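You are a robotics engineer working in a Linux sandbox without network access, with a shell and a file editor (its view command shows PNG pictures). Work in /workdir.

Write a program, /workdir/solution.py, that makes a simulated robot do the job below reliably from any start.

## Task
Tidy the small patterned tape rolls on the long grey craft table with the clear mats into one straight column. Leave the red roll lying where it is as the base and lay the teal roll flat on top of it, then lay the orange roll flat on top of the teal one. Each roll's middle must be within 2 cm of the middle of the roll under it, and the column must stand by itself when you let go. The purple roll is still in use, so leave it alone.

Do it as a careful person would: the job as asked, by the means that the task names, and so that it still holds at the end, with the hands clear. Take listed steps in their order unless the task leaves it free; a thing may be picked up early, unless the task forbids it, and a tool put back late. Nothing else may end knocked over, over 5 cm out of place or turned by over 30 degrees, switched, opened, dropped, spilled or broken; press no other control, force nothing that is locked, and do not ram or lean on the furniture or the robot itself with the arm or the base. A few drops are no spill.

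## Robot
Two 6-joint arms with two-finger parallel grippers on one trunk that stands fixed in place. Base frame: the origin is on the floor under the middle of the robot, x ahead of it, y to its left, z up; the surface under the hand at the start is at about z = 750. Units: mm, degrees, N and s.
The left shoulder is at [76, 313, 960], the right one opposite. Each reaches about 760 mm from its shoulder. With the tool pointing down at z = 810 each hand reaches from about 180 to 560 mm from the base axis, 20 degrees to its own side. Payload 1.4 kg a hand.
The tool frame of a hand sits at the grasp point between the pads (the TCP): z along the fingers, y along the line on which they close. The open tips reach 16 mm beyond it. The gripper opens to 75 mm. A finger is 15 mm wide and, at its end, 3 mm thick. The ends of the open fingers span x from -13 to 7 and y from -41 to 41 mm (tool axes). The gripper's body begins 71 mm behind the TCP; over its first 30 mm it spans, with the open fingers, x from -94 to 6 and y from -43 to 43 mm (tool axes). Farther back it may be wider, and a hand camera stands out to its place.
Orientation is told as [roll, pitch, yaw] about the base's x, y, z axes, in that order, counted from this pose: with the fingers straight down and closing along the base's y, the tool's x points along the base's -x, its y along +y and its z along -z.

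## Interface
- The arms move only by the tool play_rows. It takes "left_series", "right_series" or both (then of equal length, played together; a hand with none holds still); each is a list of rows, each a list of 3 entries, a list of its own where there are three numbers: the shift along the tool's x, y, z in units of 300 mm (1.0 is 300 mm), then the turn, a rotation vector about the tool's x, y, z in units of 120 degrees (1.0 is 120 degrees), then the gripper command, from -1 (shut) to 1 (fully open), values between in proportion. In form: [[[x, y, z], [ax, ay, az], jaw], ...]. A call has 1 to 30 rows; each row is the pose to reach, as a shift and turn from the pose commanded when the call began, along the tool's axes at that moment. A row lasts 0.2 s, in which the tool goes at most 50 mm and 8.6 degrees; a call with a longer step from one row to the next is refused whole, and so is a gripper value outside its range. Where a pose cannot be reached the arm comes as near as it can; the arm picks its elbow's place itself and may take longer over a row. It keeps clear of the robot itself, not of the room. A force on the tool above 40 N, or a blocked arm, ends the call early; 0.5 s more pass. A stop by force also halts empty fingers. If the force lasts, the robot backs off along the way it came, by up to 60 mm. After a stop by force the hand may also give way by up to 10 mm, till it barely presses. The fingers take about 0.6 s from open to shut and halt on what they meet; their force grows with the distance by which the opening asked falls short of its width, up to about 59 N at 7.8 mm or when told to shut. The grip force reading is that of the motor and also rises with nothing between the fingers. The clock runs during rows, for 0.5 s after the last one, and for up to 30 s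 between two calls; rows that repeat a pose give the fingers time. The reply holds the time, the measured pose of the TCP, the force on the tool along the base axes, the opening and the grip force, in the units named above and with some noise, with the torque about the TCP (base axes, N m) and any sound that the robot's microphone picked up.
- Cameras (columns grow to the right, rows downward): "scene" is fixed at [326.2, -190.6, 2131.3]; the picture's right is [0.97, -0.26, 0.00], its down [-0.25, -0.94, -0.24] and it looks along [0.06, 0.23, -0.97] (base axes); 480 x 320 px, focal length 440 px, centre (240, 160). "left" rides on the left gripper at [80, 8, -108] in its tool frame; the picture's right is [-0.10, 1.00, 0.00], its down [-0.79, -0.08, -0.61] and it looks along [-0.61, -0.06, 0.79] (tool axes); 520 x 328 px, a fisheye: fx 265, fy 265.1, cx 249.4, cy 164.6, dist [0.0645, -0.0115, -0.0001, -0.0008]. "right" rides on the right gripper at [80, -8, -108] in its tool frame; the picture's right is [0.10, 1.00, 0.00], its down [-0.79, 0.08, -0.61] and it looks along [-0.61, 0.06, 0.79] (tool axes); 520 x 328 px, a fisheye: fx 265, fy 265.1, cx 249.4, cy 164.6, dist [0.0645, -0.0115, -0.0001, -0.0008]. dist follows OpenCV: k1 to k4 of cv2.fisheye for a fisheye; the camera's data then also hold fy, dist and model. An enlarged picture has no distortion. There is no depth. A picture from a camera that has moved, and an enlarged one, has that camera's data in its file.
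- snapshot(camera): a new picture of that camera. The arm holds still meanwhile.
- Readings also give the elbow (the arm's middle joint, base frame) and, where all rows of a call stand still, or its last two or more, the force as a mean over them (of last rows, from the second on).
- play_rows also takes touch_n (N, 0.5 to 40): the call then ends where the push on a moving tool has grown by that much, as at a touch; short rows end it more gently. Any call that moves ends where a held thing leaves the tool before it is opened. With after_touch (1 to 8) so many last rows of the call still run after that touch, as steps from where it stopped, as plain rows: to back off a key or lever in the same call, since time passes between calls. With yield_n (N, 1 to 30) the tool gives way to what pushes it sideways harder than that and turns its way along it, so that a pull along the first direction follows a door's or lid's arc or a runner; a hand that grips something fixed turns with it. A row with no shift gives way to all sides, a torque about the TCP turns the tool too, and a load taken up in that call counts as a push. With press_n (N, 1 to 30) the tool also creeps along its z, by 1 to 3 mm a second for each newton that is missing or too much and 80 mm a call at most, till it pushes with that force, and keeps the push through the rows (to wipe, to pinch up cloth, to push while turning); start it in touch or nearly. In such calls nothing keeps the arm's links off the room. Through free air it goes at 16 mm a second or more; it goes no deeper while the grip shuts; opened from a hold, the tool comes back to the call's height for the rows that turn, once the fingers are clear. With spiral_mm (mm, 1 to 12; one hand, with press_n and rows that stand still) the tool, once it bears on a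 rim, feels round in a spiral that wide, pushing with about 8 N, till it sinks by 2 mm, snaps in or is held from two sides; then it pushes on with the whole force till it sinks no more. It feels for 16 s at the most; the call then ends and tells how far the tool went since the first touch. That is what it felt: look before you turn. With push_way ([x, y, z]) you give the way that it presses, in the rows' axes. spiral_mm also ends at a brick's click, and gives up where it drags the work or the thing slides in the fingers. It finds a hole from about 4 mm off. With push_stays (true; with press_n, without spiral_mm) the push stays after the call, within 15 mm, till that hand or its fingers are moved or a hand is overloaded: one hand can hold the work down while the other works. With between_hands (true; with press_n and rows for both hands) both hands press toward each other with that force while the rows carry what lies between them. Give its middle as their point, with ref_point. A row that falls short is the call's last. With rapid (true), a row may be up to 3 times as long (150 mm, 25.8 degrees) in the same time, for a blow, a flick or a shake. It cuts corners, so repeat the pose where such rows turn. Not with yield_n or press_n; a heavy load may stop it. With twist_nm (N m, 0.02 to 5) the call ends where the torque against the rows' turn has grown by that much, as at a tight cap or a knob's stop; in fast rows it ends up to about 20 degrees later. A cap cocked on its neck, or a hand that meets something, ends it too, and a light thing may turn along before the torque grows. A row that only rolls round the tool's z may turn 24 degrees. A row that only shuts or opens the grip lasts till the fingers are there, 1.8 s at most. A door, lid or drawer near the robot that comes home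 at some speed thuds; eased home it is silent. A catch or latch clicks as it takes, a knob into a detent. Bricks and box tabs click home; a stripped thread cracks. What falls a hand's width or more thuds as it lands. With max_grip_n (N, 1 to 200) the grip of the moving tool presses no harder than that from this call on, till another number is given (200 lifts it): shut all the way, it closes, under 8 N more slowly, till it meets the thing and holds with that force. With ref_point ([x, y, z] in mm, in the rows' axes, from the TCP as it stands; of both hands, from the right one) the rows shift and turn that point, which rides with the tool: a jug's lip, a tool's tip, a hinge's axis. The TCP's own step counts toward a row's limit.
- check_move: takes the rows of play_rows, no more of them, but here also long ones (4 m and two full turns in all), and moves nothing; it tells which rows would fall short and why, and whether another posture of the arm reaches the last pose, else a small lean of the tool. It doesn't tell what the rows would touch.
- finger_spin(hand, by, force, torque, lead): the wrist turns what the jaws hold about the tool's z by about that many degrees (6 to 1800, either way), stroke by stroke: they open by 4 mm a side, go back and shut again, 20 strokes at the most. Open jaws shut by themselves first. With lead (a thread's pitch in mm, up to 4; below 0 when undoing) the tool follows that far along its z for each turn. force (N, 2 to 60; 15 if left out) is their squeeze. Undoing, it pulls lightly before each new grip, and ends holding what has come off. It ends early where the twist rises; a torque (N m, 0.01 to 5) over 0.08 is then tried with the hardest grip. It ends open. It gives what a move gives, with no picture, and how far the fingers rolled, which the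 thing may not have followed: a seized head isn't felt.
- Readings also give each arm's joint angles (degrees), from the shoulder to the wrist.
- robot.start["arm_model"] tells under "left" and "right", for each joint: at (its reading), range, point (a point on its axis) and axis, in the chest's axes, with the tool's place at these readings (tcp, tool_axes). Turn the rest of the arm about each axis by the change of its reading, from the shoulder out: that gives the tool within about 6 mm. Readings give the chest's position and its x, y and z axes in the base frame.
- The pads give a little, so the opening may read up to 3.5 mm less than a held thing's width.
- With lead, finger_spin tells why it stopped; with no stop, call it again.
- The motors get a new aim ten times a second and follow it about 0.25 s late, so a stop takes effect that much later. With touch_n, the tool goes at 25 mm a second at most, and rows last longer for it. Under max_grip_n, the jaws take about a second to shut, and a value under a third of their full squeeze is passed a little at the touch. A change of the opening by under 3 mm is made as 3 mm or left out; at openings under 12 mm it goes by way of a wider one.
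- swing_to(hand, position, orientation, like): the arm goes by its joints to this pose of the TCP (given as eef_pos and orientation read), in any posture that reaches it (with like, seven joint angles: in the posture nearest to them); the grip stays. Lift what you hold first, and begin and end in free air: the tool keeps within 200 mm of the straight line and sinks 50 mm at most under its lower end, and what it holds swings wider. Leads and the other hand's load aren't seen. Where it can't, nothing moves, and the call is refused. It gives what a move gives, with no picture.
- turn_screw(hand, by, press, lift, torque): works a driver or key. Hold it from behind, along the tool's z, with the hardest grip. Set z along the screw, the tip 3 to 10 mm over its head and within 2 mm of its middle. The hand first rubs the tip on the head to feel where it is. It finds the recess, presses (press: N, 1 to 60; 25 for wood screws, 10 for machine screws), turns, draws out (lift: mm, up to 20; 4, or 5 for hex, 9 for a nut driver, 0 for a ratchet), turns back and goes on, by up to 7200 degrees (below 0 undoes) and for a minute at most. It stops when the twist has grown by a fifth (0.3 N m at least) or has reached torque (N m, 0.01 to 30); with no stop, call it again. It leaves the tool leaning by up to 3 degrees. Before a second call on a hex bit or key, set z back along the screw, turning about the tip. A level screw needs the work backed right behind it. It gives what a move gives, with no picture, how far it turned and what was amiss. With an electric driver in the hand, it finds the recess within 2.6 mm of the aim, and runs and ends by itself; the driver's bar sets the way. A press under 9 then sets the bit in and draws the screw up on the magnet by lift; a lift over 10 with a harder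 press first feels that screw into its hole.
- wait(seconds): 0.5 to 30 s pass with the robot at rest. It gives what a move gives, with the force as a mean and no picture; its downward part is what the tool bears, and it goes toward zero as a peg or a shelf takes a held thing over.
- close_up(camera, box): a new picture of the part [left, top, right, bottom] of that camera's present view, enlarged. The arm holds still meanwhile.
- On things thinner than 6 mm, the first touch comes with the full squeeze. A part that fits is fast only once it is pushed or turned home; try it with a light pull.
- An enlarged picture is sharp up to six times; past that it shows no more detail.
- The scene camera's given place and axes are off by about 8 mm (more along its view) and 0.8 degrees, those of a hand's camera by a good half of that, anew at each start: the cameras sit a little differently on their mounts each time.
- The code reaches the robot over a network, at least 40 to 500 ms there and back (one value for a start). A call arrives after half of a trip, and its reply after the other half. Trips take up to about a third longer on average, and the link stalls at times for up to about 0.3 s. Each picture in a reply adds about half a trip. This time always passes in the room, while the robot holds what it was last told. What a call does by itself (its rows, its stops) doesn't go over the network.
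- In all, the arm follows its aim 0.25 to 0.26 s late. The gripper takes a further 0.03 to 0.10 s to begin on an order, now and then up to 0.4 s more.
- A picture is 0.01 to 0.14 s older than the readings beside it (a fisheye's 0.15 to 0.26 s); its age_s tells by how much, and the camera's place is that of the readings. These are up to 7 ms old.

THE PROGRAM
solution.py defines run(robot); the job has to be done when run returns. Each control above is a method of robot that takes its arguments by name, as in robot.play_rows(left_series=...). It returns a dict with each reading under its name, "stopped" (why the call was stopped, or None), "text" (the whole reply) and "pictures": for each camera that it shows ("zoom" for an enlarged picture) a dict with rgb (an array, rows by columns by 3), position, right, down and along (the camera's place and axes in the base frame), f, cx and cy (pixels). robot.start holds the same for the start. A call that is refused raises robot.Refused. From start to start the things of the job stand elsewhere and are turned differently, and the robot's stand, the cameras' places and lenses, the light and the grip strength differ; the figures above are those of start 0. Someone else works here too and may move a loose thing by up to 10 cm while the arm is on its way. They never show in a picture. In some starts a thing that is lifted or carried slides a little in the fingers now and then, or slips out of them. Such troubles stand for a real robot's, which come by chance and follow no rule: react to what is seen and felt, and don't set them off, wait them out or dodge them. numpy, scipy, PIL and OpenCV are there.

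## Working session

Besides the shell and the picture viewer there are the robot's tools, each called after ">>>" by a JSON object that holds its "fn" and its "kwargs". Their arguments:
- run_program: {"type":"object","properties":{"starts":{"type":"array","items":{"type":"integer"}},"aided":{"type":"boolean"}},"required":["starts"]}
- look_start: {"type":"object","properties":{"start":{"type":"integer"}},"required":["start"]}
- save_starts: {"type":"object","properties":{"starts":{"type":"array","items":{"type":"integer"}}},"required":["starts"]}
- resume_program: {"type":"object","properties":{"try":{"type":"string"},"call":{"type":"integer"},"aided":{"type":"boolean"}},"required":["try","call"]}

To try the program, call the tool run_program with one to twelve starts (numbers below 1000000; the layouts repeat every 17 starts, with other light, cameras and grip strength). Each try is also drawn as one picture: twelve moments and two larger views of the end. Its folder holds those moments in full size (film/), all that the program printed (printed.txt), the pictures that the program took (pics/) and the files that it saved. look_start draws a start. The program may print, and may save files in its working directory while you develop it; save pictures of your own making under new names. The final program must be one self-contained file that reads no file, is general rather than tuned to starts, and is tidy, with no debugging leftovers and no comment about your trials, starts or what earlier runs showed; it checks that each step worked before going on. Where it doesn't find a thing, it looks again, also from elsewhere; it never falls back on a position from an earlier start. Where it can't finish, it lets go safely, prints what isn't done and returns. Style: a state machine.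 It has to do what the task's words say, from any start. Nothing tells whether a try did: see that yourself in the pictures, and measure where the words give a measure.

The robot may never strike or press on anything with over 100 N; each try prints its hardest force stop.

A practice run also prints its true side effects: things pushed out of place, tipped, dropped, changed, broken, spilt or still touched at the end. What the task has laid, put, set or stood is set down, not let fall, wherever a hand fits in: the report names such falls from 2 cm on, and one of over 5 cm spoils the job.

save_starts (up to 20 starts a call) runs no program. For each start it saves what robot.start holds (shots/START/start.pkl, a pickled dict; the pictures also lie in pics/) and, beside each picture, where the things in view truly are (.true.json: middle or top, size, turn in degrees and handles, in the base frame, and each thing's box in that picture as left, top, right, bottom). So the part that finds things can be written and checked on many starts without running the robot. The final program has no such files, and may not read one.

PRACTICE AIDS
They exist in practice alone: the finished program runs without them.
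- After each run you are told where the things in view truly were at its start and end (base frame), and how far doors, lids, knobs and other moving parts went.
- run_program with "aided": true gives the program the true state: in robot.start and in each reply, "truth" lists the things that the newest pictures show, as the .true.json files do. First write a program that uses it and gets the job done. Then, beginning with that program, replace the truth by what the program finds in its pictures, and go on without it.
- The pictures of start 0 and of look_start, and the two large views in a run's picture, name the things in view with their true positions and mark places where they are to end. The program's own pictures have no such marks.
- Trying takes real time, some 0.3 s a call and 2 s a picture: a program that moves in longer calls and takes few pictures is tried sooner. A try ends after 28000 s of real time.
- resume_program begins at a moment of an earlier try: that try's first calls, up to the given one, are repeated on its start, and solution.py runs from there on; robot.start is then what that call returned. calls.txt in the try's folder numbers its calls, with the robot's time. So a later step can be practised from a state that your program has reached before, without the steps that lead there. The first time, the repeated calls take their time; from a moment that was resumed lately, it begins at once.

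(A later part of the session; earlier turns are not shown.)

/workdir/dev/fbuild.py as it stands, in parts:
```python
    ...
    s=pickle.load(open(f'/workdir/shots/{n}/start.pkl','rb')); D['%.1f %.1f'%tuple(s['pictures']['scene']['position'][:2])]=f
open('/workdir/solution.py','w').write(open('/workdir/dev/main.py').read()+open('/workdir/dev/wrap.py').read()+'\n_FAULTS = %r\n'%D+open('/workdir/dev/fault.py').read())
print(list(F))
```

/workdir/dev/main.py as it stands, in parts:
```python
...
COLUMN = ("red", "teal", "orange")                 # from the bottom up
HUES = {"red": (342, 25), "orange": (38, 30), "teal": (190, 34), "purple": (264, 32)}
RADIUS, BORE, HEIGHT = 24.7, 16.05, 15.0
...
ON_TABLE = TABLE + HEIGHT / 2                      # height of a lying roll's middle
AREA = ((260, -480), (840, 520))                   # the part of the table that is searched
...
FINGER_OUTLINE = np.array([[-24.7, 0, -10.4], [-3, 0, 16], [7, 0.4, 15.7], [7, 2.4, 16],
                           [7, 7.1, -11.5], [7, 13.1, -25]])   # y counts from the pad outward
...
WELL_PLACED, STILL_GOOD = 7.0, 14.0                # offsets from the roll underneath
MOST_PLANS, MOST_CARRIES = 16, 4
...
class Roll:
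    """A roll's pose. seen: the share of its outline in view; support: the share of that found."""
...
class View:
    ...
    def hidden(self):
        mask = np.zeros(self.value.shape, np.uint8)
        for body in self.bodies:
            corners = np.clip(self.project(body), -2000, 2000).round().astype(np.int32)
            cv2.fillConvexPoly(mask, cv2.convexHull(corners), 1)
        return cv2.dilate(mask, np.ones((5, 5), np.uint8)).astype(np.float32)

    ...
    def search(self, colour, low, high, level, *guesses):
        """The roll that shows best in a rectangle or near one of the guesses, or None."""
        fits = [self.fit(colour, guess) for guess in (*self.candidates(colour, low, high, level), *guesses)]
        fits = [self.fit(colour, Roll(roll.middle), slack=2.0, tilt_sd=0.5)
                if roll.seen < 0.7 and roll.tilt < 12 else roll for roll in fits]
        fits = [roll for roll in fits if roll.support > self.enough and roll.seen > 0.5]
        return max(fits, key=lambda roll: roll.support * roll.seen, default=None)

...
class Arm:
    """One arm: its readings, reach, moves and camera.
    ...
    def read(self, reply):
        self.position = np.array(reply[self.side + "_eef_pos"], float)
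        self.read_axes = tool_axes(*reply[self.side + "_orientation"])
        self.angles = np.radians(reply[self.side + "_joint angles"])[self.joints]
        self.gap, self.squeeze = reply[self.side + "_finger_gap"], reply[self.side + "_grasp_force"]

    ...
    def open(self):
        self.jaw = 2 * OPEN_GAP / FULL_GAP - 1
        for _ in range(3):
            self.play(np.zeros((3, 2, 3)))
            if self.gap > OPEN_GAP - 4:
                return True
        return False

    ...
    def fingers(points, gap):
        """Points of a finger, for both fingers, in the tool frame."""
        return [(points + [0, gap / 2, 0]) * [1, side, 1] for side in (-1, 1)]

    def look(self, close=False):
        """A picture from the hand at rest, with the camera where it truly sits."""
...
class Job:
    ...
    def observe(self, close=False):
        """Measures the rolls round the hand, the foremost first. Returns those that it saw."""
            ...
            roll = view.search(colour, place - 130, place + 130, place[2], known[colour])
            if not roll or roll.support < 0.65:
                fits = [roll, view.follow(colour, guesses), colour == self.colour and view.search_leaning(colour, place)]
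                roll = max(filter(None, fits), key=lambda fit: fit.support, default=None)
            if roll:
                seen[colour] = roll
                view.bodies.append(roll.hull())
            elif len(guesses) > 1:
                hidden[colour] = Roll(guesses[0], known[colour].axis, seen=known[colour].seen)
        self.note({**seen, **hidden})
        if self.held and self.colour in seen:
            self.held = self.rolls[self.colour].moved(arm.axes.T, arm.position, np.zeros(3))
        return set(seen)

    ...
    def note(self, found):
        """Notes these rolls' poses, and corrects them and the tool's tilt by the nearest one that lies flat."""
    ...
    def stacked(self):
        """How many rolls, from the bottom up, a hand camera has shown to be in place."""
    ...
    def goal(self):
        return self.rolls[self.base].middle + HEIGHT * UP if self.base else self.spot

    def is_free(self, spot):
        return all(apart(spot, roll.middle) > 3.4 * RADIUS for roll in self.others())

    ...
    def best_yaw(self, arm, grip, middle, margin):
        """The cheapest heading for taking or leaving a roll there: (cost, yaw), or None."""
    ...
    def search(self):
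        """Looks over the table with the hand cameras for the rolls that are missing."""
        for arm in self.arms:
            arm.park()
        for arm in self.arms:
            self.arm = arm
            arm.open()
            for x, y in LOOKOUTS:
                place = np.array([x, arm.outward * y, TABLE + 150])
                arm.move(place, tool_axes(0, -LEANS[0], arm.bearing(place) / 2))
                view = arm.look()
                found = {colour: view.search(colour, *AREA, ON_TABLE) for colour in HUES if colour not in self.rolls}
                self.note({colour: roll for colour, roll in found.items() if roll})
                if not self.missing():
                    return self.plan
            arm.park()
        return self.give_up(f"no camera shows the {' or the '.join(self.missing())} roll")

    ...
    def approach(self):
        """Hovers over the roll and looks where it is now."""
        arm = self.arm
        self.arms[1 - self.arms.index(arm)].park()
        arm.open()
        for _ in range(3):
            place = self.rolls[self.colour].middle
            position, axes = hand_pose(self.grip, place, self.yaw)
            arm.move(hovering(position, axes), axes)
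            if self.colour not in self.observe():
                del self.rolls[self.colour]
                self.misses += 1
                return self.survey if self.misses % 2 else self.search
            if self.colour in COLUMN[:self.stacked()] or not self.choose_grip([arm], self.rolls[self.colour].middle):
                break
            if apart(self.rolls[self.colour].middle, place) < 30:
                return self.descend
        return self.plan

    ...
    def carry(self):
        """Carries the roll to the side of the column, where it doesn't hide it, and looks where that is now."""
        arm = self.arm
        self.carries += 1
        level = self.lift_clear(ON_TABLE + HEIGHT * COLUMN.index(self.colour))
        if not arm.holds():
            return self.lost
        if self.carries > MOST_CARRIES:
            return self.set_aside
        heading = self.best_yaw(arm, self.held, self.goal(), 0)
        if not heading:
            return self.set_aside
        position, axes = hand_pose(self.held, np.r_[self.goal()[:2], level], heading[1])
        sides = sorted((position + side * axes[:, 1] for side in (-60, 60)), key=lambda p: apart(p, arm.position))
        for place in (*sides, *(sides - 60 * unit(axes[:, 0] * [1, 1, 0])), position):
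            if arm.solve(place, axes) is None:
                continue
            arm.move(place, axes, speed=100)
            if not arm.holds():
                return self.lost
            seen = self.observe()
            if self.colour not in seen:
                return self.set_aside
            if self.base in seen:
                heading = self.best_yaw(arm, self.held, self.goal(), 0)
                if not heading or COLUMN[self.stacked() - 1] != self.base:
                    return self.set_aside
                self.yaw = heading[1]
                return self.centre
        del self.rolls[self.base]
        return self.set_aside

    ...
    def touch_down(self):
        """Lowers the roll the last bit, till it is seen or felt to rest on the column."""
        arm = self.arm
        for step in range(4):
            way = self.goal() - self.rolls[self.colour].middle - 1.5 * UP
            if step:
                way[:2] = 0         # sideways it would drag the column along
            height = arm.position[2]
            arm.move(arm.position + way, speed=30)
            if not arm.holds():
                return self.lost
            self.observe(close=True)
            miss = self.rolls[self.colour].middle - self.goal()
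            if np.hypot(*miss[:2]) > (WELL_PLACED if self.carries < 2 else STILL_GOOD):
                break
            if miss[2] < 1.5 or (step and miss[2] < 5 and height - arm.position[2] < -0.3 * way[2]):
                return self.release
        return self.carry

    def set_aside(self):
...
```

```bash
cd /workdir && cut -c1-260 runs/015_start39/dev.txt | sed -n 1,200p
```

```text
SURVEY call 0 t 0
   move l [290. 450. 930.] by [ 50.4 -37.2 -65.2] err [-0.9 -0.5  1.9] [ 0.2 -0.3 -0.2] gap 75.0 0.0
   move r [ 290. -450.  930.] by [  27.9 -370.9  -50.6] err [ 0.6  0.9 -1.3] [0.4 0.5 0.1] gap 75.0 0.0
   rolls {'red': array([545.4,  40.8, 759.5]), 'teal': array([533.1, 168.1, 759.5]), 'purple': array([588.9, -33.1, 759.5])}
PLAN call 6 t 6.0
   plan teal -> red left 25 -16
APPROACH call 6 t 6.0
   move l [505.9 175.7 842.3] by [ 216.7 -273.1  -90.2] err [-2.2  0.  -3. ] [ 0.2  0.8 -0.2] gap 68.0 0.0
   mount [array([ 3.1, -3.1, -6.9])]
   look 9 skew [-2.4 -2.4  1.1] red [550.4  45.9 755.8] t0.9 s0.88 v1.00 | teal [531.  174.5 753.9] t0.0 s0.94 v1.00 
      true [[528.0, 176.0, 759.0], [540.0, 50.0, 759.0], [424.0, -29.0, 759.0], [583.0, -23.0, 759.0]]
   plan teal -> red left 25 -15
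DESCEND call 9 t 12.7
   move l [527.9 175.4 811.7] by [ 24.2  -0.3 -27.6] err [ 0.1 -0.4  0.2] [0.  0.1 0.2] gap 68.0 0.0
   mount [array([ 3.4, -3.4, -7.2])]
   look 11 skew [-2.7 -1.5  1.2] red [545.3  53.2 758.5] t0.9 s0.85 v0.64 | teal [529.1 177.2 755. ] t0.0 s0.88 v1.00 
      true [[528.0, 176.0, 759.0], [540.0, 50.0, 759.0], [424.0, -29.0, 759.0], [583.0, -23.0, 759.0]]
   move l [526.2 177.9 791.9] by [ -1.8   2.9 -20. ] err [ 1.3 -0.6  0.2] [ 0.  -0.3  0.1] gap 68.0 0.1
   mount [array([ 3.6, -3.4, -7.2])]
   look 13 skew [-2.6 -1.5  1.2] red [546.8  51.6 757.4] t0.2 s0.81 v0.56 | teal [529.  177.2 755.3] t0.0 s0.88 v1.00 
      true [[528.0, 176.0, 759.0], [540.0, 50.0, 759.0], [424.0, -29.0, 759.0], [583.0, -23.0, 759.0]]
   move l [526.  177.9 768.2] by [ -1.5   0.6 -23.9] err [-0.8  1.8  0.6] [ 0.2  0.1 -0.2] gap 68.0 0.2
   look 15 skew [-2.4 -1.5  1.1] red [545.8  51.7 757.8] t0.3 s0.75 v0.36 | teal [528.2 177.4 755.6] t0.0 s0.86 v1.00 
      true [[528.0, 176.0, 759.0], [540.0, 50.0, 759.0], [424.0, -29.0, 759.0], [583.0, -23.0, 759.0]]
TAKE call 15 t 18.2
   look 17 skew [-2.4 -1.5  1.1] red [544.5  53.2 758.5] t0.1 s0.81 v0.51 | teal [528.4 177.2 755.9] t0.2 s0.86 v0.82 HELD [ 1.5 -0.2 12.4] [-23.4  -0.2 -52.3]
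      true [[528.0, 176.0, 759.0], [540.0, 50.0, 759.0], [424.0, -29.0, 759.0], [583.0, -23.0, 759.0]]
CARRY call 17 t 21.0
   move l [524.8 178.4 806.4] by [ 0.   0.  38.6] err [ 1.8  0.4 -0.3] [ 0.1 -0.   0. ] gap 43.0 22.7
   move l [568.5 108.6 806.2] by [ 41.9 -70.2   0.1] err [-0.1  1.5  1.6] [0.4 0.2 0.2] gap 42.8 21.7
   look 20 skew [-2.1 -1.8  0.9] red [541.8  46.2 757.5] t0.0 s0.88 v1.00 | teal [566.9 110.2 794.2] t8.9 s0.92 v0.82 | purple [592.6 -31.1 756.5] t1.8 s0.88 v1.00 HELD [ 6.8 -0.6 11.9] [-14.9  -0.2 -55.3]
      true [[569.0, 111.0, 796.0], [540.0, 50.0, 759.0], [424.0, -29.0, 759.0], [583.0, -23.0, 759.0]]
   plan teal -> red left 25 -15
SET_ASIDE call 20 t 24.8
   move l [447.4   2.  805.4] by [-121.  -108.1   -2.4] err [-0.  -0.8  0.7] [ 0.1 -0.2 -0. ] gap 42.8 21.9
   look 22 skew [-1.9 -0.3  0.8] red [540.8  52.3 751. ] t0.0 s0.95 v1.00 | teal [446.9   1.  792.2] t8.7 s0.91 v0.82 HELD [ 5.8 -0.4 12.7] [-14.8  -1.  -55.3]
      true [[450.0, 2.0, 793.0], [540.0, 50.0, 759.0], [424.0, -29.0, 759.0], [583.0, -23.0, 759.0]]
   move l [447.4   1.2 789. ] by [  0.    0.  -17.1] err [-0.2  0.5 -0.3] [ 0.1 -0.1 -0.1] gap 42.8 22.2
   move l [447.2   1.7 780.4] by [ 0.   0.  -8.4] err [ 0.1 -0.4  7.2] [-0.1 -0.2 -0. ] gap 42.8 21.3
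   look 25 skew [-1.9 -0.3  0.8] red [538.3  53.8 752.2] t0.1 s0.86 v0.52 | teal [447.1   1.7 773.9] t8.2 s0.89 v0.83 HELD [ 5.9  0.2 12.4] [-15.4  -0.7 -55.2]
      true [[450.0, 2.0, 776.0], [540.0, 50.0, 759.0], [424.0, -29.0, 759.0], [583.0, -23.0, 759.0]]
RELEASE call 25 t 30.9
   move l [445.7   3.1 820.1] by [ 0.  0. 40.] err [ 2.4 -1.9  1.5] [-0.3 -0.4  0. ] gap 67.8 0.0
INSPECT call 27 t 34.5
   look 28 skew [-1.9 -0.3  0.8] red [538.5  52.9 751.9] t0.2 s0.84 v0.67 | teal [448.6   1.3 764.7] t24.4 s0.88 v1.00 
      true [[452.0, 3.0, 767.0], [540.0, 50.0, 759.0], [424.0, -29.0, 759.0], [583.0, -23.0, 759.0]]
SURVEY call 28 t 34.5
   move l [290. 450. 930.] by [-158.1  448.8  108.4] err [-3.6  0.  -9.7] [-1.2  0.2 -0.3] gap 67.8 0.1
   rolls {'red': array([538.5,  52.9, 751.9]), 'teal': array([448.6,   1.3, 764.7]), 'purple': array([592.6, -31.1, 756.5])}
PLAN call 30 t 40.2
   plan teal -> red left 20 -38
APPROACH call 30 t 40.2
   move l [427.2  17.8 847.7] by [ 140.8 -432.3  -72.7] err [0.8 2.1 0.4] [ 0.6 -0.5  0.4] gap 67.8 0.0
   look 33 skew [-1.3 -1.3  0.6] red [540.9  51.1 749.2] t0.0 s1.00 v1.00 | teal [450.5  -0.8 761.9] t24.0 s0.92 v1.00 
      true [[452.0, 3.0, 767.0], [540.0, 50.0, 759.0], [424.0, -29.0, 759.0], [583.0, -23.0, 759.0]]
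   plan teal -> red left 20 -38
DESCEND call 33 t 46.6
   move l [448.7   0.6 819.9] by [ 20.7 -19.3 -28.2] err [ 0.1 -1.8  2.8] [-0.3 -0.2 -0.2] gap 67.8 0.0
   look 35 skew [-1.3 -1.3  0.6] red [537.   52.5 752.1] t0.2 s0.83 v0.68 | teal [448.5   0.5 763.8] t24.9 s0.89 v1.00 
      true [[452.0, 3.0, 767.0], [540.0, 50.0, 759.0], [424.0, -29.0, 759.0], [583.0, -23.0, 759.0]]
   move l [446.6   1.9 800.8] by [ -2.2   3.1 -21.9] err [-1.7  1.1 -1.9] [0.3 0.2 0. ] gap 67.8 0.1
   look 37 skew [-1.3 -1.3  0.6] red [537.3  54.5 753.1] t0.2 s0.88 v0.58 | teal [449.5   2.3 764.2] t25.0 s0.88 v1.00 
      true [[452.0, 3.0, 767.0], [540.0, 50.0, 759.0], [424.0, -29.0, 759.0], [583.0, -23.0, 759.0]]
   move l [447.6   3.7 777.2] by [  2.7   0.7 -21.7] err [-0.8 -0.6  1.1] [-0.  -0.   0.1] gap 67.8 0.1
   look 39 skew [-1.3 -1.3  0.6] red [538.7  56.1 753.2] t0.1 s0.79 v0.36 | teal [450.2   4.  764.6] t24.2 s0.88 v1.00 
      true [[452.0, 3.0, 767.0], [540.0, 50.0, 759.0], [424.0, -29.0, 759.0], [583.0, -23.0, 759.0]]
TAKE call 39 t 52.3
   look 41 skew [-1.3 -1.3  0.6] red [539.   56.1 753.3] t0.1 s0.76 v0.47 | teal [448.5   3.2 765.8] t27.3 s0.92 v0.81 HELD [1.4 0.1 9.6] [-18.8  26.4 -47.2]
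      true [[450.0, 2.0, 768.0], [540.0, 50.0, 759.0], [428.0, -27.0, 759.0], [583.0, -23.0, 759.0]]
CARRY call 41 t 55.4
   move l [446.7   4.4 804. ] by [ 0.   0.  28.7] err [ 2.2 -1.4  3.4] [-0.1  0.1 -0. ] gap 44.6 20.6
   move l [515.6   3.3 775.2] by [ 66.7   0.3 -32.2] err [ 1.2 -0.5  0.5] [-0.1  0.1  0.6] gap 44.6 20.5
   look 44 skew [-2.3 -0.8  1.2] red [540.1  53.2 752.3] t0.0 s0.95 v0.83 | teal [517.9   5.9 768.9] t1.3 s0.92 v0.78 | purple [591.4 -21.1 751.6] t1.0 s0.94 v0.67 HELD [ 2.8 -0.3  7. ] [-19.3  27.4 -46.5]
      true [[521.0, 4.0, 773.0], [540.0, 50.0, 759.0], [428.0, -26.0, 759.0], [583.0, -23.0, 759.0]]
   plan teal -> red left 20 -27
CENTRE call 44 t 59.6
   move l [516.8   2.8 794.1] by [ 0.   0.  18.4] err [-1.9  2.1 -2.8] [ 0.3  0.2 -0. ] gap 44.6 20.9
   move l [539.   50.1 794.1] by [24.1 45.2  2.8] err [ 2.4 -1.9  1.5] [-0.3 -0.4 -0. ] gap 44.6 20.8
   look 47 skew [-2.3 -0.8  1.2] red [542.   53.3 753.4] t0.1 s0.85 v0.62 | teal [545.   51.9 787.6] t1.5 s0.84 v0.81 | purple [592.6 -20.3 751.6] t0.0 s0.72 v0.14 HELD [1.5 0.4 9.4] [-18.6  25.9 -47.6]
      true [[543.0, 47.0, 792.0], [540.0, 50.0, 759.0], [428.0, -26.0, 759.0], [583.0, -23.0, 759.0]]
   move l [538.4  49.6 786.4] by [-3.   1.4 -9.2] err [ 1.5 -2.9  4.1] [-0.2 -0.3 -0.1] gap 44.6 20.6
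   look 49 skew [-2.3 -0.8  1.2] red [540.8  51.4 753.3] t0.2 s0.85 v0.55 | teal [543.6  50.3 782.4] t1.5 s0.87 v0.81 HELD [1.4 0.3 9.5] [-18.7  25.9 -47.6]
      true [[543.0, 48.0, 787.0], [540.0, 50.0, 759.0], [428.0, -26.0, 759.0], [583.0, -23.0, 759.0]]
TOUCH_DOWN call 49 t 65.0
   move l [537.1  47.8 774.9] by [ -2.8   1.1 -15.6] err [ 2.3 -0.8 14.5] [-0.3 -0.9 -0. ] gap 44.6 20.3
   look 51 skew [-2.3 -0.8  1.2] red [540.6  51.7 752.3] t0.2 s0.87 v0.55 | teal [543.   50.7 781.1] t1.9 s0.87 v0.81 HELD [1.8 0.2 9.6] [-18.6  25.9 -47.6]
      true [[543.0, 48.0, 787.0], [540.0, 50.0, 759.0], [428.0, -26.0, 759.0], [583.0, -23.0, 759.0]]
   move l [539.4  47.  774.1] by [  0.    0.  -15.3] err [ 0.2  1.  13.2] [ 1.5 -1.   0.1] gap 44.6 20.6
   look 53 skew [-2.3 -0.8  1.2] red [541.5  53.1 750.6] t0.2 s0.85 v0.55 | teal [543.5  51.5 779.7] t3.6 s0.87 v0.81 HELD [1.2 0.2 9.2] [-18.6  25.9 -47.6]
      true [[542.0, 47.0, 788.0], [540.0, 50.0, 759.0], [428.0, -26.0, 759.0], [583.0, -23.0, 759.0]]
   move l [539.6  48.  771.7] by [  0.    0.  -15.6] err [ 0.  -1.2 14.8] [ 1.2 -0.5 -0.5] gap 44.5 23.0
   look 55 skew [-2.3 -0.8  1.2] red [541.6  52.9 748.9] t0.2 s0.86 v0.55 | teal [543.5  50.7 778.5] t5.0 s0.86 v0.81 HELD [1.6 0.1 9.6] [-18.6  25.8 -47.7]
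      true [[543.0, 47.0, 788.0], [540.0, 50.0, 759.0], [428.0, -26.0, 759.0], [583.0, -23.0, 759.0]]
   move l [539.6  46.8 770.4] by [  0.    0.  -16.1] err [ 0.  -0.4 15.1] [ 1.2 -0.8 -0.3] gap 44.5 23.0
   look 57 skew [-2.3 -0.8  1.2] red [541.8  53.  748. ] t0.2 s0.87 v0.58 | teal [543.8  50.3 777.7] t6.3 s0.88 v0.81 HELD [1.4 0.1 9.6] [-18.6  25.9 -47.6]
      true [[543.0, 46.0, 788.0], [541.0, 50.0, 759.0], [428.0, -26.0, 759.0], [583.0, -23.0, 759.0]]
CARRY call 57 t 72.2
   move l [539.6  46.4 802.3] by [ 0.   0.  16.8] err [  0.8   0.3 -15.1] [-0.8 -0.2  0.1] gap 44.5 22.4
   move l [540.4  46.7 802.3] by [ 0.   0.  15.1] err [  0.7   1.  -13.8] [-1.4  0.8  0. ] gap 44.5 22.5
   move l [518.1   0.1 775.8] by [-23.  -47.6 -12.7] err [ 9.7 13.7 -1.6] [ 1.  -1.4  1.1] gap 44.6 23.7
   look 61 skew [-2.3 -0.8  1.2] red [538.4  49.7 751.1] t0.0 s0.93 v0.63 | teal [529.7  17.1 767.2] t1.1 s0.92 v0.77 | purple [586.2 -23.4 750.7] t0.1 s1.00 v0.39 HELD [ 2.5 -0.   7.6] [-19.7  26.2 -47. ]
      true [[533.0, 17.0, 774.0], [541.0, 50.0, 759.0], [428.0, -26.0, 759.0], [583.0, -23.0, 759.0]]
   plan teal -> red left 20 -28
CENTRE call 61 t 76.4
   move l [527.8  13.8 793.2] by [ 0.  0. 19.] err [ -8.3  -9.6 -17.3] [-2.6  2.9 -0.4] gap 44.6 23.5
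   move l [519.5   4.2 793.2] by [ 0.   0.  17.3] err [-3.5  0.8 -5.4] [ 0.1  1.  -0.1] gap 44.6 23.0
   move l [536.4  46.6 793.2] by [20.4 41.6  5.4] err [-1.  -1.4 -6.1] [0.  0.4 0.2] gap 44.5 22.9
   look 65 skew [-2.3 -0.8  1.2] teal [538.3  48.3 779.5] t0.3 s0.89 v0.81 HELD [1.8 0.  8.6] [-19.1  26.1 -47.3]
      true [[537.0, 44.0, 784.0], [541.0, 49.0, 759.0], [428.0, -26.0, 759.0], [583.0, -23.0, 759.0]]
CARRY call 65 t 81.3
   move l [535.4  45.2 802.1] by [ 0.  0. 15.] err [ 0.1  1.3 -0.4] [0.2 0.3 0. ] gap 44.5 22.9
   move l [515.3  -2.8 774.8] by [-20.2 -49.3 -26.9] err [ 1.9 -0.5  1.8] [-0.  -0.5 -0.3] gap 44.5 23.3
   look 68 skew [-2.7 -1.2  1.2] red [541.1  53.6 752.7] t0.0 s0.95 v0.99 | teal [520.2  -0.1 769.2] t0.7 s0.90 v0.78 | purple [590.8 -20.3 752.2] t0.5 s0.97 v0.58 HELD [1.8 0.1 8.4] [-19.3  26.3 -47.1]
      true [[521.0, -2.0, 774.0], [541.0, 50.0, 759.0], [428.0, -26.0, 759.0], [583.0, -23.0, 759.0]]
   plan teal -> red left 20 -27
CENTRE call 68 t 84.5
   move l [517.2  -3.3 795.1] by [ 0.   0.  18.5] err [ 3.5 -1.2  4.9] [-0.6 -0.8  0.4] gap 44.5 23.3
   move l [538.   50.5 795.1] by [17.3 55.  -4.9] err [-4.7  0.6 -5.1] [ 0.3  0.7 -0.2] gap 42.6 21.6
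   look 71 skew [-2.7 -1.2  1.2] red [544.  54. 753.] t0.1 s0.84 v0.47 | teal [536.9  52.2 784.6] t7.7 s0.90 v0.79 HELD [-0.4 -0.4  6.6] [-17.   32.9 -43.8]
      true [[535.0, 48.0, 790.0], [542.0, 50.0, 759.0], [428.0, -26.0, 759.0], [583.0, -23.0, 759.0]]
   move l [540.4  52.  793.2] by [7.1 0.9 3.2] err [-0.6  0.4 -1.5] [0.1 0.4 0.3] gap 42.6 20.9
   look 73 skew [-2.7 -1.2  1.2] red [542.4  52.4 752.2] t0.1 s0.88 v0.58 | teal [543.8  54.6 786.6] t0.2 s0.89 v0.79 HELD [-0.6 -0.2  6.8] [-16.8  32.8 -43.9]
      true [[543.0, 52.0, 793.0], [542.0, 50.0, 759.0], [428.0, -26.0, 759.0], [583.0, -23.0, 759.0]]
   move l [538.4  50.2 782.4] by [-1.4 -2.2 -9.3] err [1.6 1.1 4.9] [ 0.6 -0.8 -0. ] gap 42.6 21.3
   look 75 skew [-2.7 -1.2  1.2] red [542.7  53.3 751.9] t0.1 s0.85 v0.52 | teal [543.9  53.9 782.3] t0.8 s0.90 v0.80 HELD [-0.3  0.1  6.8] [-16.9  32.9 -43.7]
      true [[543.0, 50.0, 789.0], [542.0, 50.0, 759.0], [428.0, -26.0, 759.0], [583.0, -23.0, 759.0]]
TOUCH_DOWN call 75 t 92.0
   move l [538.8  50.7 770.4] by [ -1.2  -0.6 -16.9] err [ 2.1  1.9 15.9] [ 1.3 -1.  -0.1] gap 42.5 21.8
   look 77 skew [-2.7 -1.2  1.2] red [543.5  54.8 750.8] t0.1 s0.87 v0.52 | teal [544.8  55.1 781.2] t2.5 s0.87 v0.80 HELD [-0.3 -0.2  6.9] [-16.9  32.9 -43.8]
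      true [[543.0, 50.0, 789.0], [542.0, 50.0, 759.0], [428.0, -26.0, 759.0], [583.0, -23.0, 759.0]]
   move l [540.9  52.6 769.4] by [  0.    0.  -16.9] err [-0.3 -0.5 15.6] [ 0.5 -0.6 -0.1] gap 42.5 20.4
   look 79 skew [-2.7 -1.2  1.2] red [543.1  54.3 749.6] t0.1 s0.86 v0.53 | teal [544.7  54.6 779.8] t3.3 s0.88 v0.80 HELD [-0.3 -0.3  7. ] [-16.8  32.9 -43.8]
      true [[543.0, 50.0, 789.0], [542.0, 50.0, 759.0], [428.0, -26.0, 759.0], [583.0, -23.0, 759.0]]
   move l [540.6  52.1 768.3] by [  0.    0.  -16.7] err [ 0.2 -0.9 15.1] [ 1.8 -1.  -0.4] gap 42.5 20.7
   look 81 skew [-2.7 -1.2  1.2] red [543.8  54.4 747.8] t0.1 s0.84 v0.53 | teal [544.8  53.9 778.7] t5.2 s0.89 v0.80 HELD [-0.2 -0.1  6.7] [-16.8  33.  -43.7]
      true [[543.0, 49.0, 790.0], [542.0, 50.0, 759.0], [428.0, -26.0, 759.0], [583.0, -23.0, 759.0]]
   move l [540.8  51.2 766. ] by [  0.    0.  -17.4] err [ 0.3 -0.4 16.6] [ 1.7 -0.7 -0.7] gap 42.5 20.9
   look 83 skew [-2.7 -1.2  1.2] red [544.4  54.9 747.1] t0.1 s0.88 v0.55 | teal [545.6  53.8 778.3] t7.4 s0.88 v0.79 HELD [-0.5  0.3  6.9] [-16.7  32.7 -44. ]
      true [[543.0, 48.0, 790.0], [542.0, 50.0, 759.0], [428.0, -26.0, 759.0], [583.0, -23.0, 759.0]]
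CARRY call 83 t 99.2
   move l [541.1  50.8 798.8] by [ 0.   0.  16.2] err [  0.9   0.8 -14.4] [-1.1  0.5  0.1] gap 42.5 20.2
   move l [542.   51.6 798.8] by [ 0.   0.  14.4] err [  0.8   0.7 -13.4] [-1.7  0.9  0.1] gap 42.5 20.4
   move l [557.3  98.6 833.7] by [14.5 46.3 48.3] err [ -7.    6.8 -44.1] [-2.7  3.   1.2] gap 42.5 20.9
   look 87 skew [-2.7 -1.2  1.2] red [549.3  79.8 750.8] t0.1 s0.89 v0.58 | teal [554.4 107.4 783.7] t4.0 s0.91 v0.77 | purple [592.5 -21.1 752.4] t0.0 s0.59 v0.22 HELD [-0.9 -0.3  7.4] [-16.8  32.7 -44. ]
      true [[552.0, 103.0, 790.0], [545.0, 77.0, 759.0], [428.0, -26.0, 759.0], [583.0, -23.0, 759.0]]
   plan teal -> red left 20 -24
CENTRE call 87 t 103.7
   move l [544.9  77.5 791.4] by [ -5.4 -27.9   1.8] err [ 1.2 -2.8 -2. ] [-0.3 -0.3 -0. ] gap 42.5 20.3
   look 89 skew [-2.7 -1.2  1.2] red [546.4  80.  751. ] t0.0 s0.81 v0.61 | teal [550.1  77.4 784.1] t0.8 s0.86 v0.80 | purple [589.5 -19.7 752.1] t0.0 s0.64 v0.19 HELD [-0.4  0.1  7.1] [-16.8  33.1 -43.7]
      true [[549.0, 74.0, 790.0], [545.0, 77.0, 759.0], [428.0, -26.0, 759.0], [583.0, -23.0, 759.0]]
   move l [542.4  77.4 781.3] by [-3.7  2.7 -8.1] err [ 2.8 -1.4  7.6] [-0.1 -1.1  0.2] gap 42.5 20.5
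   look 91 skew [-2.7 -1.2  1.2] red [545.6  80.2 753.1] t0.1 s0.84 v0.58 | teal [549.1  78.7 784.2] t1.5 s0.85 v0.80 | purple [591.2 -20.5 752.2] t0.0 s0.62 v0.18 HELD [-0.4  0.3  6.7] [-16.8  33.1 -43.6]
      true [[548.0, 75.0, 790.0], [545.0, 77.0, 759.0], [428.0, -26.0, 759.0], [583.0, -23.0, 759.0]]
TOUCH_DOWN call 91 t 107.2
   move l [541.7  77.5 771.4] by [ -3.5   1.5 -17.5] err [ 3.5 -0.5 16.2] [ 0.5 -1.2  0. ] gap 42.4 22.8
   look 93 skew [-2.7 -1.2  1.2] red [546.   80.8 751.8] t0.1 s0.84 v0.57 | teal [549.3  79.3 782.5] t2.2 s0.89 v0.80 | purple [590.3 -18.6 752. ] t0.1 s0.62 v0.18 HELD [-0.6 -0.3  6.9] [-16.8  33.3 -43.5]
      true [[548.0, 75.0, 790.0], [545.0, 77.0, 759.0], [428.0, -26.0, 759.0], [583.0, -23.0, 759.0]]
   move l [545.2  77.  770.5] by [  0.    0.  -17.1] err [-0.1 -0.4 14.7] [ 1.8 -1.2 -0.4] gap 42.4 22.8
   look 95 skew [-2.7 -1.2  1.2] red [546.5  81.6 749.4] t0.1 s0.88 v0.58 | teal [549.   79.3 780.8] t3.7 s0.89 v0.80 | purple [588.5 -17.1 751.7] t0.0 s0.70 v0.15 HELD [-0.4  0.2  6.5] [-16.8  33.1 -43.7]
      true [[547.0, 74.0, 790.0], [545.0, 77.0, 759.0], [428.0, -26.0, 759.0], [583.0, -23.0, 759.0]]
   move l [545.1  76.6 767.4] by [  0.    0.  -17.8] err [ 0.1 -0.6 16.8] [ 1.2 -0.5 -0.4] gap 42.2 22.9
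   look 97 skew [-2.7 -1.2  1.2] red [546.9  81.4 748. ] t0.2 s0.86 v0.58 | teal [549.6  78.6 779.5] t4.6 s0.87 v0.80 | purple [587.  -16.4 751.5] t0.0 s0.71 v0.13 HELD [-0.6 -0.1  6.9] [-16.7  33.3 -43.6]
      true [[547.0, 74.0, 790.0], [545.0, 77.0, 759.0], [428.0, -26.0, 759.0], [583.0, -23.0, 759.0]]
   !! 98 stopped in row 4 (left hand): the held thing left the tool; the commanded pose is now the measured one []
   move l [545.2  76.  766.3] by [  0.    0.  -17.9] err [ 2.2  1.1 12.6] [ 3.1 -2.  -0.5] gap 14.6 20.9
   look 99 skew [-2.7 -1.2  1.2] red [549.9  80.3 749.2] t0.1 s0.79 v0.55 | purple [589.9 -21.1 752.1] t0.0 s0.45 v0.15 HELD [-0.6 -0.1  6.9] [-16.7  33.3 -43.6]
      true [[542.0, 70.0, 787.0], [547.0, 78.0, 759.0], [428.0, -26.0, 759.0], [583.0, -23.0, 759.0]]
CARRY call 99 t 116.5
   move l [547.4  77.1 798.9] by [ 0.  0. 20.] err [-0.7 -2.8 -6.2] [-1.   0.2  0.1] gap 14.6 20.9
   move l [546.7  74.3 798.9] by [0.  0.  6.2] err [ 0.   0.2 -1.1] [0. 0. 0.] gap 14.6 21.0
   plan teal -> red left 20 -24
SET_ASIDE call 101 t 119.5
   move l [473.3   1.2 800.1] by [-73.4 -73.3   2.3] err [1.4 0.8 1. ] [-0.6 -0.1  0.1] gap 14.6 21.0
   look 103 skew [-3.  -1.9  1.3] red [545.3  83.9 756.5] t0.0 s0.95 v1.00 | purple [593.9 -20.  754. ] t0.7 s0.83 v0.48 HELD [-0.6 -0.1  6.9] [-16.7  33.3 -43.6]
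      true [[472.0, 2.0, 799.0], [547.0, 78.0, 759.0], [428.0, -26.0, 759.0], [583.0, -23.0, 759.0]]
   move l [474.7   2.  786.5] by [  0.    0.  -14.6] err [ 0.3  0.4 -2.2] [-0.1  0.3 -0.1] gap 14.6 21.0
   move l [475.    2.4 776.3] by [ 0.  0. -8.] err [ 0.2 -0.5  1.9] [-0.1 -0.2  0. ] gap 14.6 21.2
   move l [475.2   1.9 770.2] by [ 0.  0. -8.] err [ 0.2 -0.3  6.8] [-0.1 -0.1 -0. ] gap 14.6 21.2
   look 107 skew [-3.  -1.9  1.3] purple [594.1 -19.7 754.1] t0.0 s0.82 v0.29 HELD [-0.6 -0.1  6.9] [-16.7  33.3 -43.6]
      true [[474.0, 2.0, 776.0], [547.0, 78.0, 759.0], [428.0, -26.0, 759.0], [583.0, -23.0, 759.0]]
RELEASE call 107 t 126.7
   move l [477.1   0.8 815.6] by [ 0.  0. 40.] err [-0.3  0.1 -6.2] [ 0.1  0.3 -0. ] gap 67.6 0.0
   move l [476.8   0.9 815.6] by [0.  0.  6.2] err [-1.2  0.2 -0.4] [ 0.2  0.2 -0.1] gap 67.6 0.0
INSPECT call 110 t 131.7
   look 111 skew [-3.  -1.9  1.3] red [544.9  82.8 756.6] t0.1 s0.87 v0.29 | purple [585.1 -17.5 759.6] t0.1 s0.90 v0.52 
      true [[480.0, -3.0, 773.0], [547.0, 78.0, 759.0], [428.0, -26.0, 759.0], [583.0, -23.0, 759.0]]
   look 112 skew [-3.  -2.1  1.4] red [545.8  82.7 756.3] t0.0 s0.96 v1.00 | purple [585.5 -17.5 760. ] t0.2 s0.95 v0.49 
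      true [[480.0, -3.0, 773.0], [547.0, 78.0, 759.0], [428.0, -26.0, 759.0], [583.0, -23.0, 759.0]]
SURVEY call 112 t 131.7
   move l [290. 450. 930.] by [-185.6  448.9  114.8] err [-2.7  0.1 -8.1] [-0.8  0.2  0.2] gap 67.6 0.1
   rolls {'red': array([545.8,  82.7, 756.3]), 'purple': array([585.5, -17.5, 760. ])}
PLAN call 116 t 138.3
   plan teal -> None left 20 -36
SEARCH call 116 t 138.3
   move l [320. 280. 902.] by [  32.6 -170.2  -20. ] err [-3.3 -1.1 -3.1] [ 0.2 -0.1 -0. ] gap 67.6 0.0
   move l [480. 280. 902.] by [163.3   1.1   3.1] err [ 1.8 -0.7  2.1] [-0.  -0.1 -0.2] gap 67.6 0.0
   move l [480.  60. 902.] by [  -1.8 -219.3   -2.1] err [3.4 1.6 3.6] [ 0.4 -0.3  0.2] gap 67.6 0.0
   move l [320.  40. 902.] by [-163.4  -21.6   -3.6] err [-0.7 -2.   4.7] [-0.3 -0.6 -0.2] gap 67.6 0.0
   move l [290. 450. 930.] by [-29.3 412.   23.3] err [-3.5  0.2 -9.2] [-0.8  0.8  0.1] gap 67.6 0.0
   move r [ 320. -280.  902.] by [ 26.9 171.2 -28. ] err [-1.3  1.6 -0.9] [-0.3  0.3 -0.5] gap 68.0 0.0
```

```bash
cd /workdir && python3 - <<'EOF'
p='dev/main.py'
s=open(p).read()
def rep(a,b,n=1):
    global s
    assert s.count(a)==n,(a,s.count(a))
    s=s.replace(a,b)

rep('''        if self.carries > MOST_CARRIES:
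            return self.set_aside
        heading = self.best_yaw(arm, self.held, self.goal(), 0)
        if not heading:
            return self.set_aside
''','''        heading = self.best_yaw(arm, self.held, self.goal(), 0)
        if not heading or self.carries > MOST_CARRIES or not self.sits_well():
            return self.set_aside
''')
rep('''                if not heading or COLUMN[self.stacked() - 1] != self.base:
''','''                if not heading or not self.sits_well() or COLUMN[self.stacked() - 1] != self.base:
''')
rep('''    def is_free(self, spot):
''','''    def sits_well(self):
        """Whether the held roll would touch down about as soon as the fingertips."""
        tips = np.vstack(Arm.fingers(FINGER_OUTLINE[1:3], self.arm.gap))
        return ((self.held.middle - tips) @ self.held.axis).max() < HEIGHT / 2 + 4

    def is_free(self, spot):
''')
rep('''            if np.hypot(*miss[:2]) > (WELL_PLACED if self.carries < 2 else STILL_GOOD):
                break
            if miss[2] < 1.5 or (step and miss[2] < 5 and height - arm.position[2] < -0.3 * way[2]):
                return self.release
        return self.carry
''','''            blocked = step and height - arm.position[2] < -0.3 * way[2]
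            if np.hypot(*miss[:2]) > (WELL_PLACED if self.carries < 2 else STILL_GOOD) or (blocked and miss[2] > 5):
                break
            if blocked or miss[2] < 1.5:
                return self.release
        return self.carry
''')
rep('''                hidden[colour] = Roll(guesses[0], known[colour].axis, seen=known[colour].seen)
        self.note({**seen, **hidden})
''','''                hidden[colour] = Roll(guesses[0], known[colour].axis, seen=known[colour].seen)
        unknown = {colour: view.search(colour, *AREA, ON_TABLE) for colour in HUES if colour not in self.rolls}
        seen.update({colour: roll for colour, roll in unknown.items() if roll})
        self.note({**seen, **hidden})
''')
rep('''                view = arm.look()
                found = {colour: view.search(colour, *AREA, ON_TABLE) for colour in HUES if colour not in self.rolls}
                self.note({colour: roll for colour, roll in found.items() if roll})
''','''                self.observe()
''')
open(p,'w').write(s)
EOF
grep -n "search_leaning" dev/main.py; sed -n 1,60p runs/015_start49/printed.txt | cut -c1-1500; cut -c1-240 runs/015_start49/dev.txt | tail -60
```

```text
243:    def search_leaning(self, colour, place):
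547:                fits = [roll, view.follow(colour, guesses), colour == self.colour and view.search_leaning(colour, place)]
faults [('drop', 'touch_down', 'orange', (-22, -22, 20))]
Not done: orange not stacked, because no camera shows the orange roll.
survey plan approach descend take carry centre touch_down release inspect survey plan approach descend take carry centre <drop> lost survey plan search finish
   rolls {'red': array([542.3,  -0.7, 759.3]), 'orange': array([624.6, -80.8, 759.8]), 'teal': array([541.5,  -1.1, 774.2]), 'purple': array([734.8,  88.1, 757.1])}
PLAN call 32 t 55.5
   plan orange -> teal right 35 21
APPROACH call 32 t 55.5
   move r [596.3 -91.9 841.9] by [305.6 359.  -86.4] err [-3.2  1.3  0.4] [-0.6 -0.1 -0. ] gap 68.0 0.1
   mount [array([-0.4, -1.1,  2. ])]
   look 35 skew [-0.7  2.7  0.4] red [541.2   9.5 763. ] t2.8 s0.77 v0.30 | orange [622.4 -70.9 764. ] t0.0 s0.98 v1.00 | teal [540.5   9.5 778.2] t0.4 s0.87 v1.00 
      true [[539.0, -1.0, 774.0], [540.0, 0.0, 759.0], [619.0, -80.0, 759.0], [728.0, 89.0, 759.0]]
   plan orange -> teal right 35 22
DESCEND call 35 t 63.9
   move r [617.3 -72.9 821.1] by [ 24.2  17.7 -21.2] err [ 1.6  0.1 -0.1] [-0.1 -0.3 -0.1] gap 68.0 0.1
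   mount [array([-0.2, -1.3,  1.9])]
   look 37 skew [-0.7  3.3  0.5] orange [621.3 -71.7 765.4] t0.0 s0.92 v1.00 
      true [[539.0, -1.0, 774.0], [540.0, 0.0, 759.0], [619.0, -80.0, 759.0], [728.0, 89.0, 759.0]]
   move r [616.3 -73.7 801.5] by [ -2.6  -0.9 -19.5] err [-0.3  0.6  1.2] [-0.2  0.   0.2] gap 68.0 0.1
   mount [array([-0.5, -1.5,  1.5])]
   look 39 skew [-0.8  3.3  0.5] orange [621.3 -71.5 765.3] t0.0 s0.94 v1.00 
      true [[539.0, -1.0, 774.0], [540.0, 0.0, 759.0], [619.0, -80.0, 759.0], [728.0, 89.0, 759.0]]
   move r [616.3 -73.5 777.4] by [  0.3  -0.4 -25.3] err [-0.5 -2.  -0.6] [ 0.1 -0.2 -0.1] gap 68.0 0.0
   look 41 skew [-0.7  3.4  0.5] orange [622.  -73.6 765.6] t0.0 s0.95 v1.00 
      true [[539.0, -1.0, 774.0], [540.0, 0.0, 759.0], [619.0, -80.0, 759.0], [728.0, 89.0, 759.0]]
TAKE call 41 t 72.4
   look 43 skew [-0.7  3.4  0.5] orange [620.8 -73.1 766.1] t0.1 s0.93 v0.83 HELD [ 1.2  0.4 11.9] [-32.7  -0.1 -47.1]
      true [[539.0, -1.0, 774.0], [540.0, 0.0, 759.0], [619.0, -79.0, 759.0], [728.0, 89.0, 759.0]]
CARRY call 43 t 75.6
   move r [615.7 -75.6 823.7] by [ 0.   0.  47.1] err [ 0.8  1.2 -0.7] [-0.3  0.4  0. ] gap 49.0 22.4
   move r [568.3 -44.4 823.8] by [-48.2  30.    0.8] err [-0.8  0.7 -2.1] [ 0.3 -0.1 -0. ] gap 49.0 22.9
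   look 46 skew [-0.8  2.7  0.5] red [541.6   9.6 766.2] t0.7 s0.80 v0.30 | orange [572.4 -39.9 811.2] t0.7 s0.98 v0.81 | teal [540.3   9.6 781.1] t0.0 s0.92 v1.00 HELD [ 1.1  0.5 12.1] [-32.9  -0.1 -46.9]
      true [[539.0, -1.0, 774.0], [540.0, 0.0, 759.0], [571.0, -49.0, 804.0], [728.0, 89.0, 759.0]]
   plan orange -> teal right 35 33
CENTRE call 46 t 80.1
   move r [535.5   5.8 826.6] by [-32.   49.5   4.9] err [-1.9 -2.1 -1.3] [-0.5  0.3 -0.1] gap 49.0 22.3
   look 48 skew [-0.8  2.7  0.5] red [541.3  11.5 766.6] t0.1 s0.67 v0.30 | orange [538.1   7.6 814.8] t0.6 s0.96 v0.84 | teal [540.6  11.1 781.4] t0.2 s0.78 v0.67 HELD [ 1.2  0.8 12. ] [-32.7  -0.3 -47.1]
      true [[539.0, -1.0, 774.0], [540.0, 0.0, 759.0], [537.0, -3.0, 807.0], [728.0, 89.0, 759.0]]
   move r [536.1   7.3 816.9] by [ 2.5  3.6 -8.4] err [2.7 0.9 2.7] [ 0.3 -0.5 -0.1] gap 49.0 22.6
   look 50 skew [-0.8  2.7  0.5] red [540.7  11.  765.7] t0.1 s0.67 v0.30 | orange [543.4  11.8 808.9] t1.1 s0.95 v0.84 | teal [540.1  10.6 780.4] t0.2 s0.80 v0.66 HELD [ 1.5  0.5 12. ] [-32.7  -0.4 -47.1]
      true [[539.0, -1.0, 774.0], [540.0, 0.0, 759.0], [543.0, 1.0, 802.0], [728.0, 89.0, 759.0]]
   move r [565.8   0.3 826.1] by [27.  -7.9  6.5] err [-1.8  0.9 -0.9] [-0.   0.2  0.1] gap 49.0 23.2
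   move r [565.9   0.3 826.1] by [ 1.9 -0.9  0.9] err [ 0.2  1.1 -1.1] [0. 0. 0.] gap 49.0 22.5
   move r [567.5   1.3 855.8] by [ 0.  0. 30.] err [ 0.4  0.1 -0.3] [-0.1  0.1 -0. ] gap 71.1 0.0
LOST call 55 t 98.6
   move r [567.5   1.3 904.8] by [ 0.  0. 45.] err [-0.6  0.  -3.5] [0.  0.1 0.1] gap 0.0 10.2
SURVEY call 56 t 100.6
   move r [ 290. -450.  930.] by [-276.9 -451.3   28.7] err [-1.5  0.4 -9.6] [ 0.8  0.1 -0.1] gap 0.0 10.2
   rolls {'red': array([540.7,  11. , 765.7]), 'teal': array([540.1,  10.6, 780.4]), 'purple': array([734.8,  88.1, 757.1])}
PLAN call 61 t 106.4
   plan orange -> teal right 35 33
SEARCH call 61 t 106.4
   move l [320. 280. 902.] by [  30.8 -170.2  -23.4] err [-4.7 -1.  -2.5] [-0.   0.8 -0. ] gap 67.6 0.0
   move l [480. 280. 902.] by [164.7   1.    2.5] err [ 2.  -1.2  2.5] [-0.2 -0.8 -0.3] gap 67.6 0.0
   move l [480.  60. 902.] by [  -2.  -218.8   -2.5] err [0.5 1.2 1.5] [ 0.3 -0.1  0.3] gap 67.6 0.0
   move l [320.  40. 902.] by [-160.5  -21.2   -1.5] err [0.3 0.5 3.2] [-0.3 -0.4 -0.2] gap 67.6 0.0
   move l [290. 450. 930.] by [-30.3 409.5  24.8] err [-2.9 -1.9 -7.1] [-0.9  0.7  0.1] gap 67.6 0.0
   move r [ 320. -280.  902.] by [ 31.1 169.2 -18.6] err [-0.4 -0.9 -1.2] [-0.7 -0.1 -0.4] gap 68.4 0.1
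   move r [ 480. -280.  902.] by [160.4   0.9   1.2] err [0.4 0.7 2.7] [ 0.1 -0.4  0.3] gap 68.4 0.1
   move r [480. -60. 902.] by [ -0.4 219.3  -2.7] err [ 0.2 -0.9  1.7] [-0.2  0.  -0.1] gap 68.4 0.0
   move r [320. -40. 902.] by [-160.2   20.9   -1.7] err [2.2 0.9 3.5] [ 0.7 -0.3 -0.1] gap 68.4 0.0
   move r [ 290. -450.  930.] by [ -32.2 -410.9   24.5] err [-2.2  0.1 -5.8] [0.3 0.2 0.2] gap 68.4 0.2
   rolls {'red': array([540.7,  11. , 765.7]), 'teal': array([540.1,  10.6, 780.4]), 'purple': array([734.8,  88.1, 757.1])}
FINISH call 81 t 151.3
```

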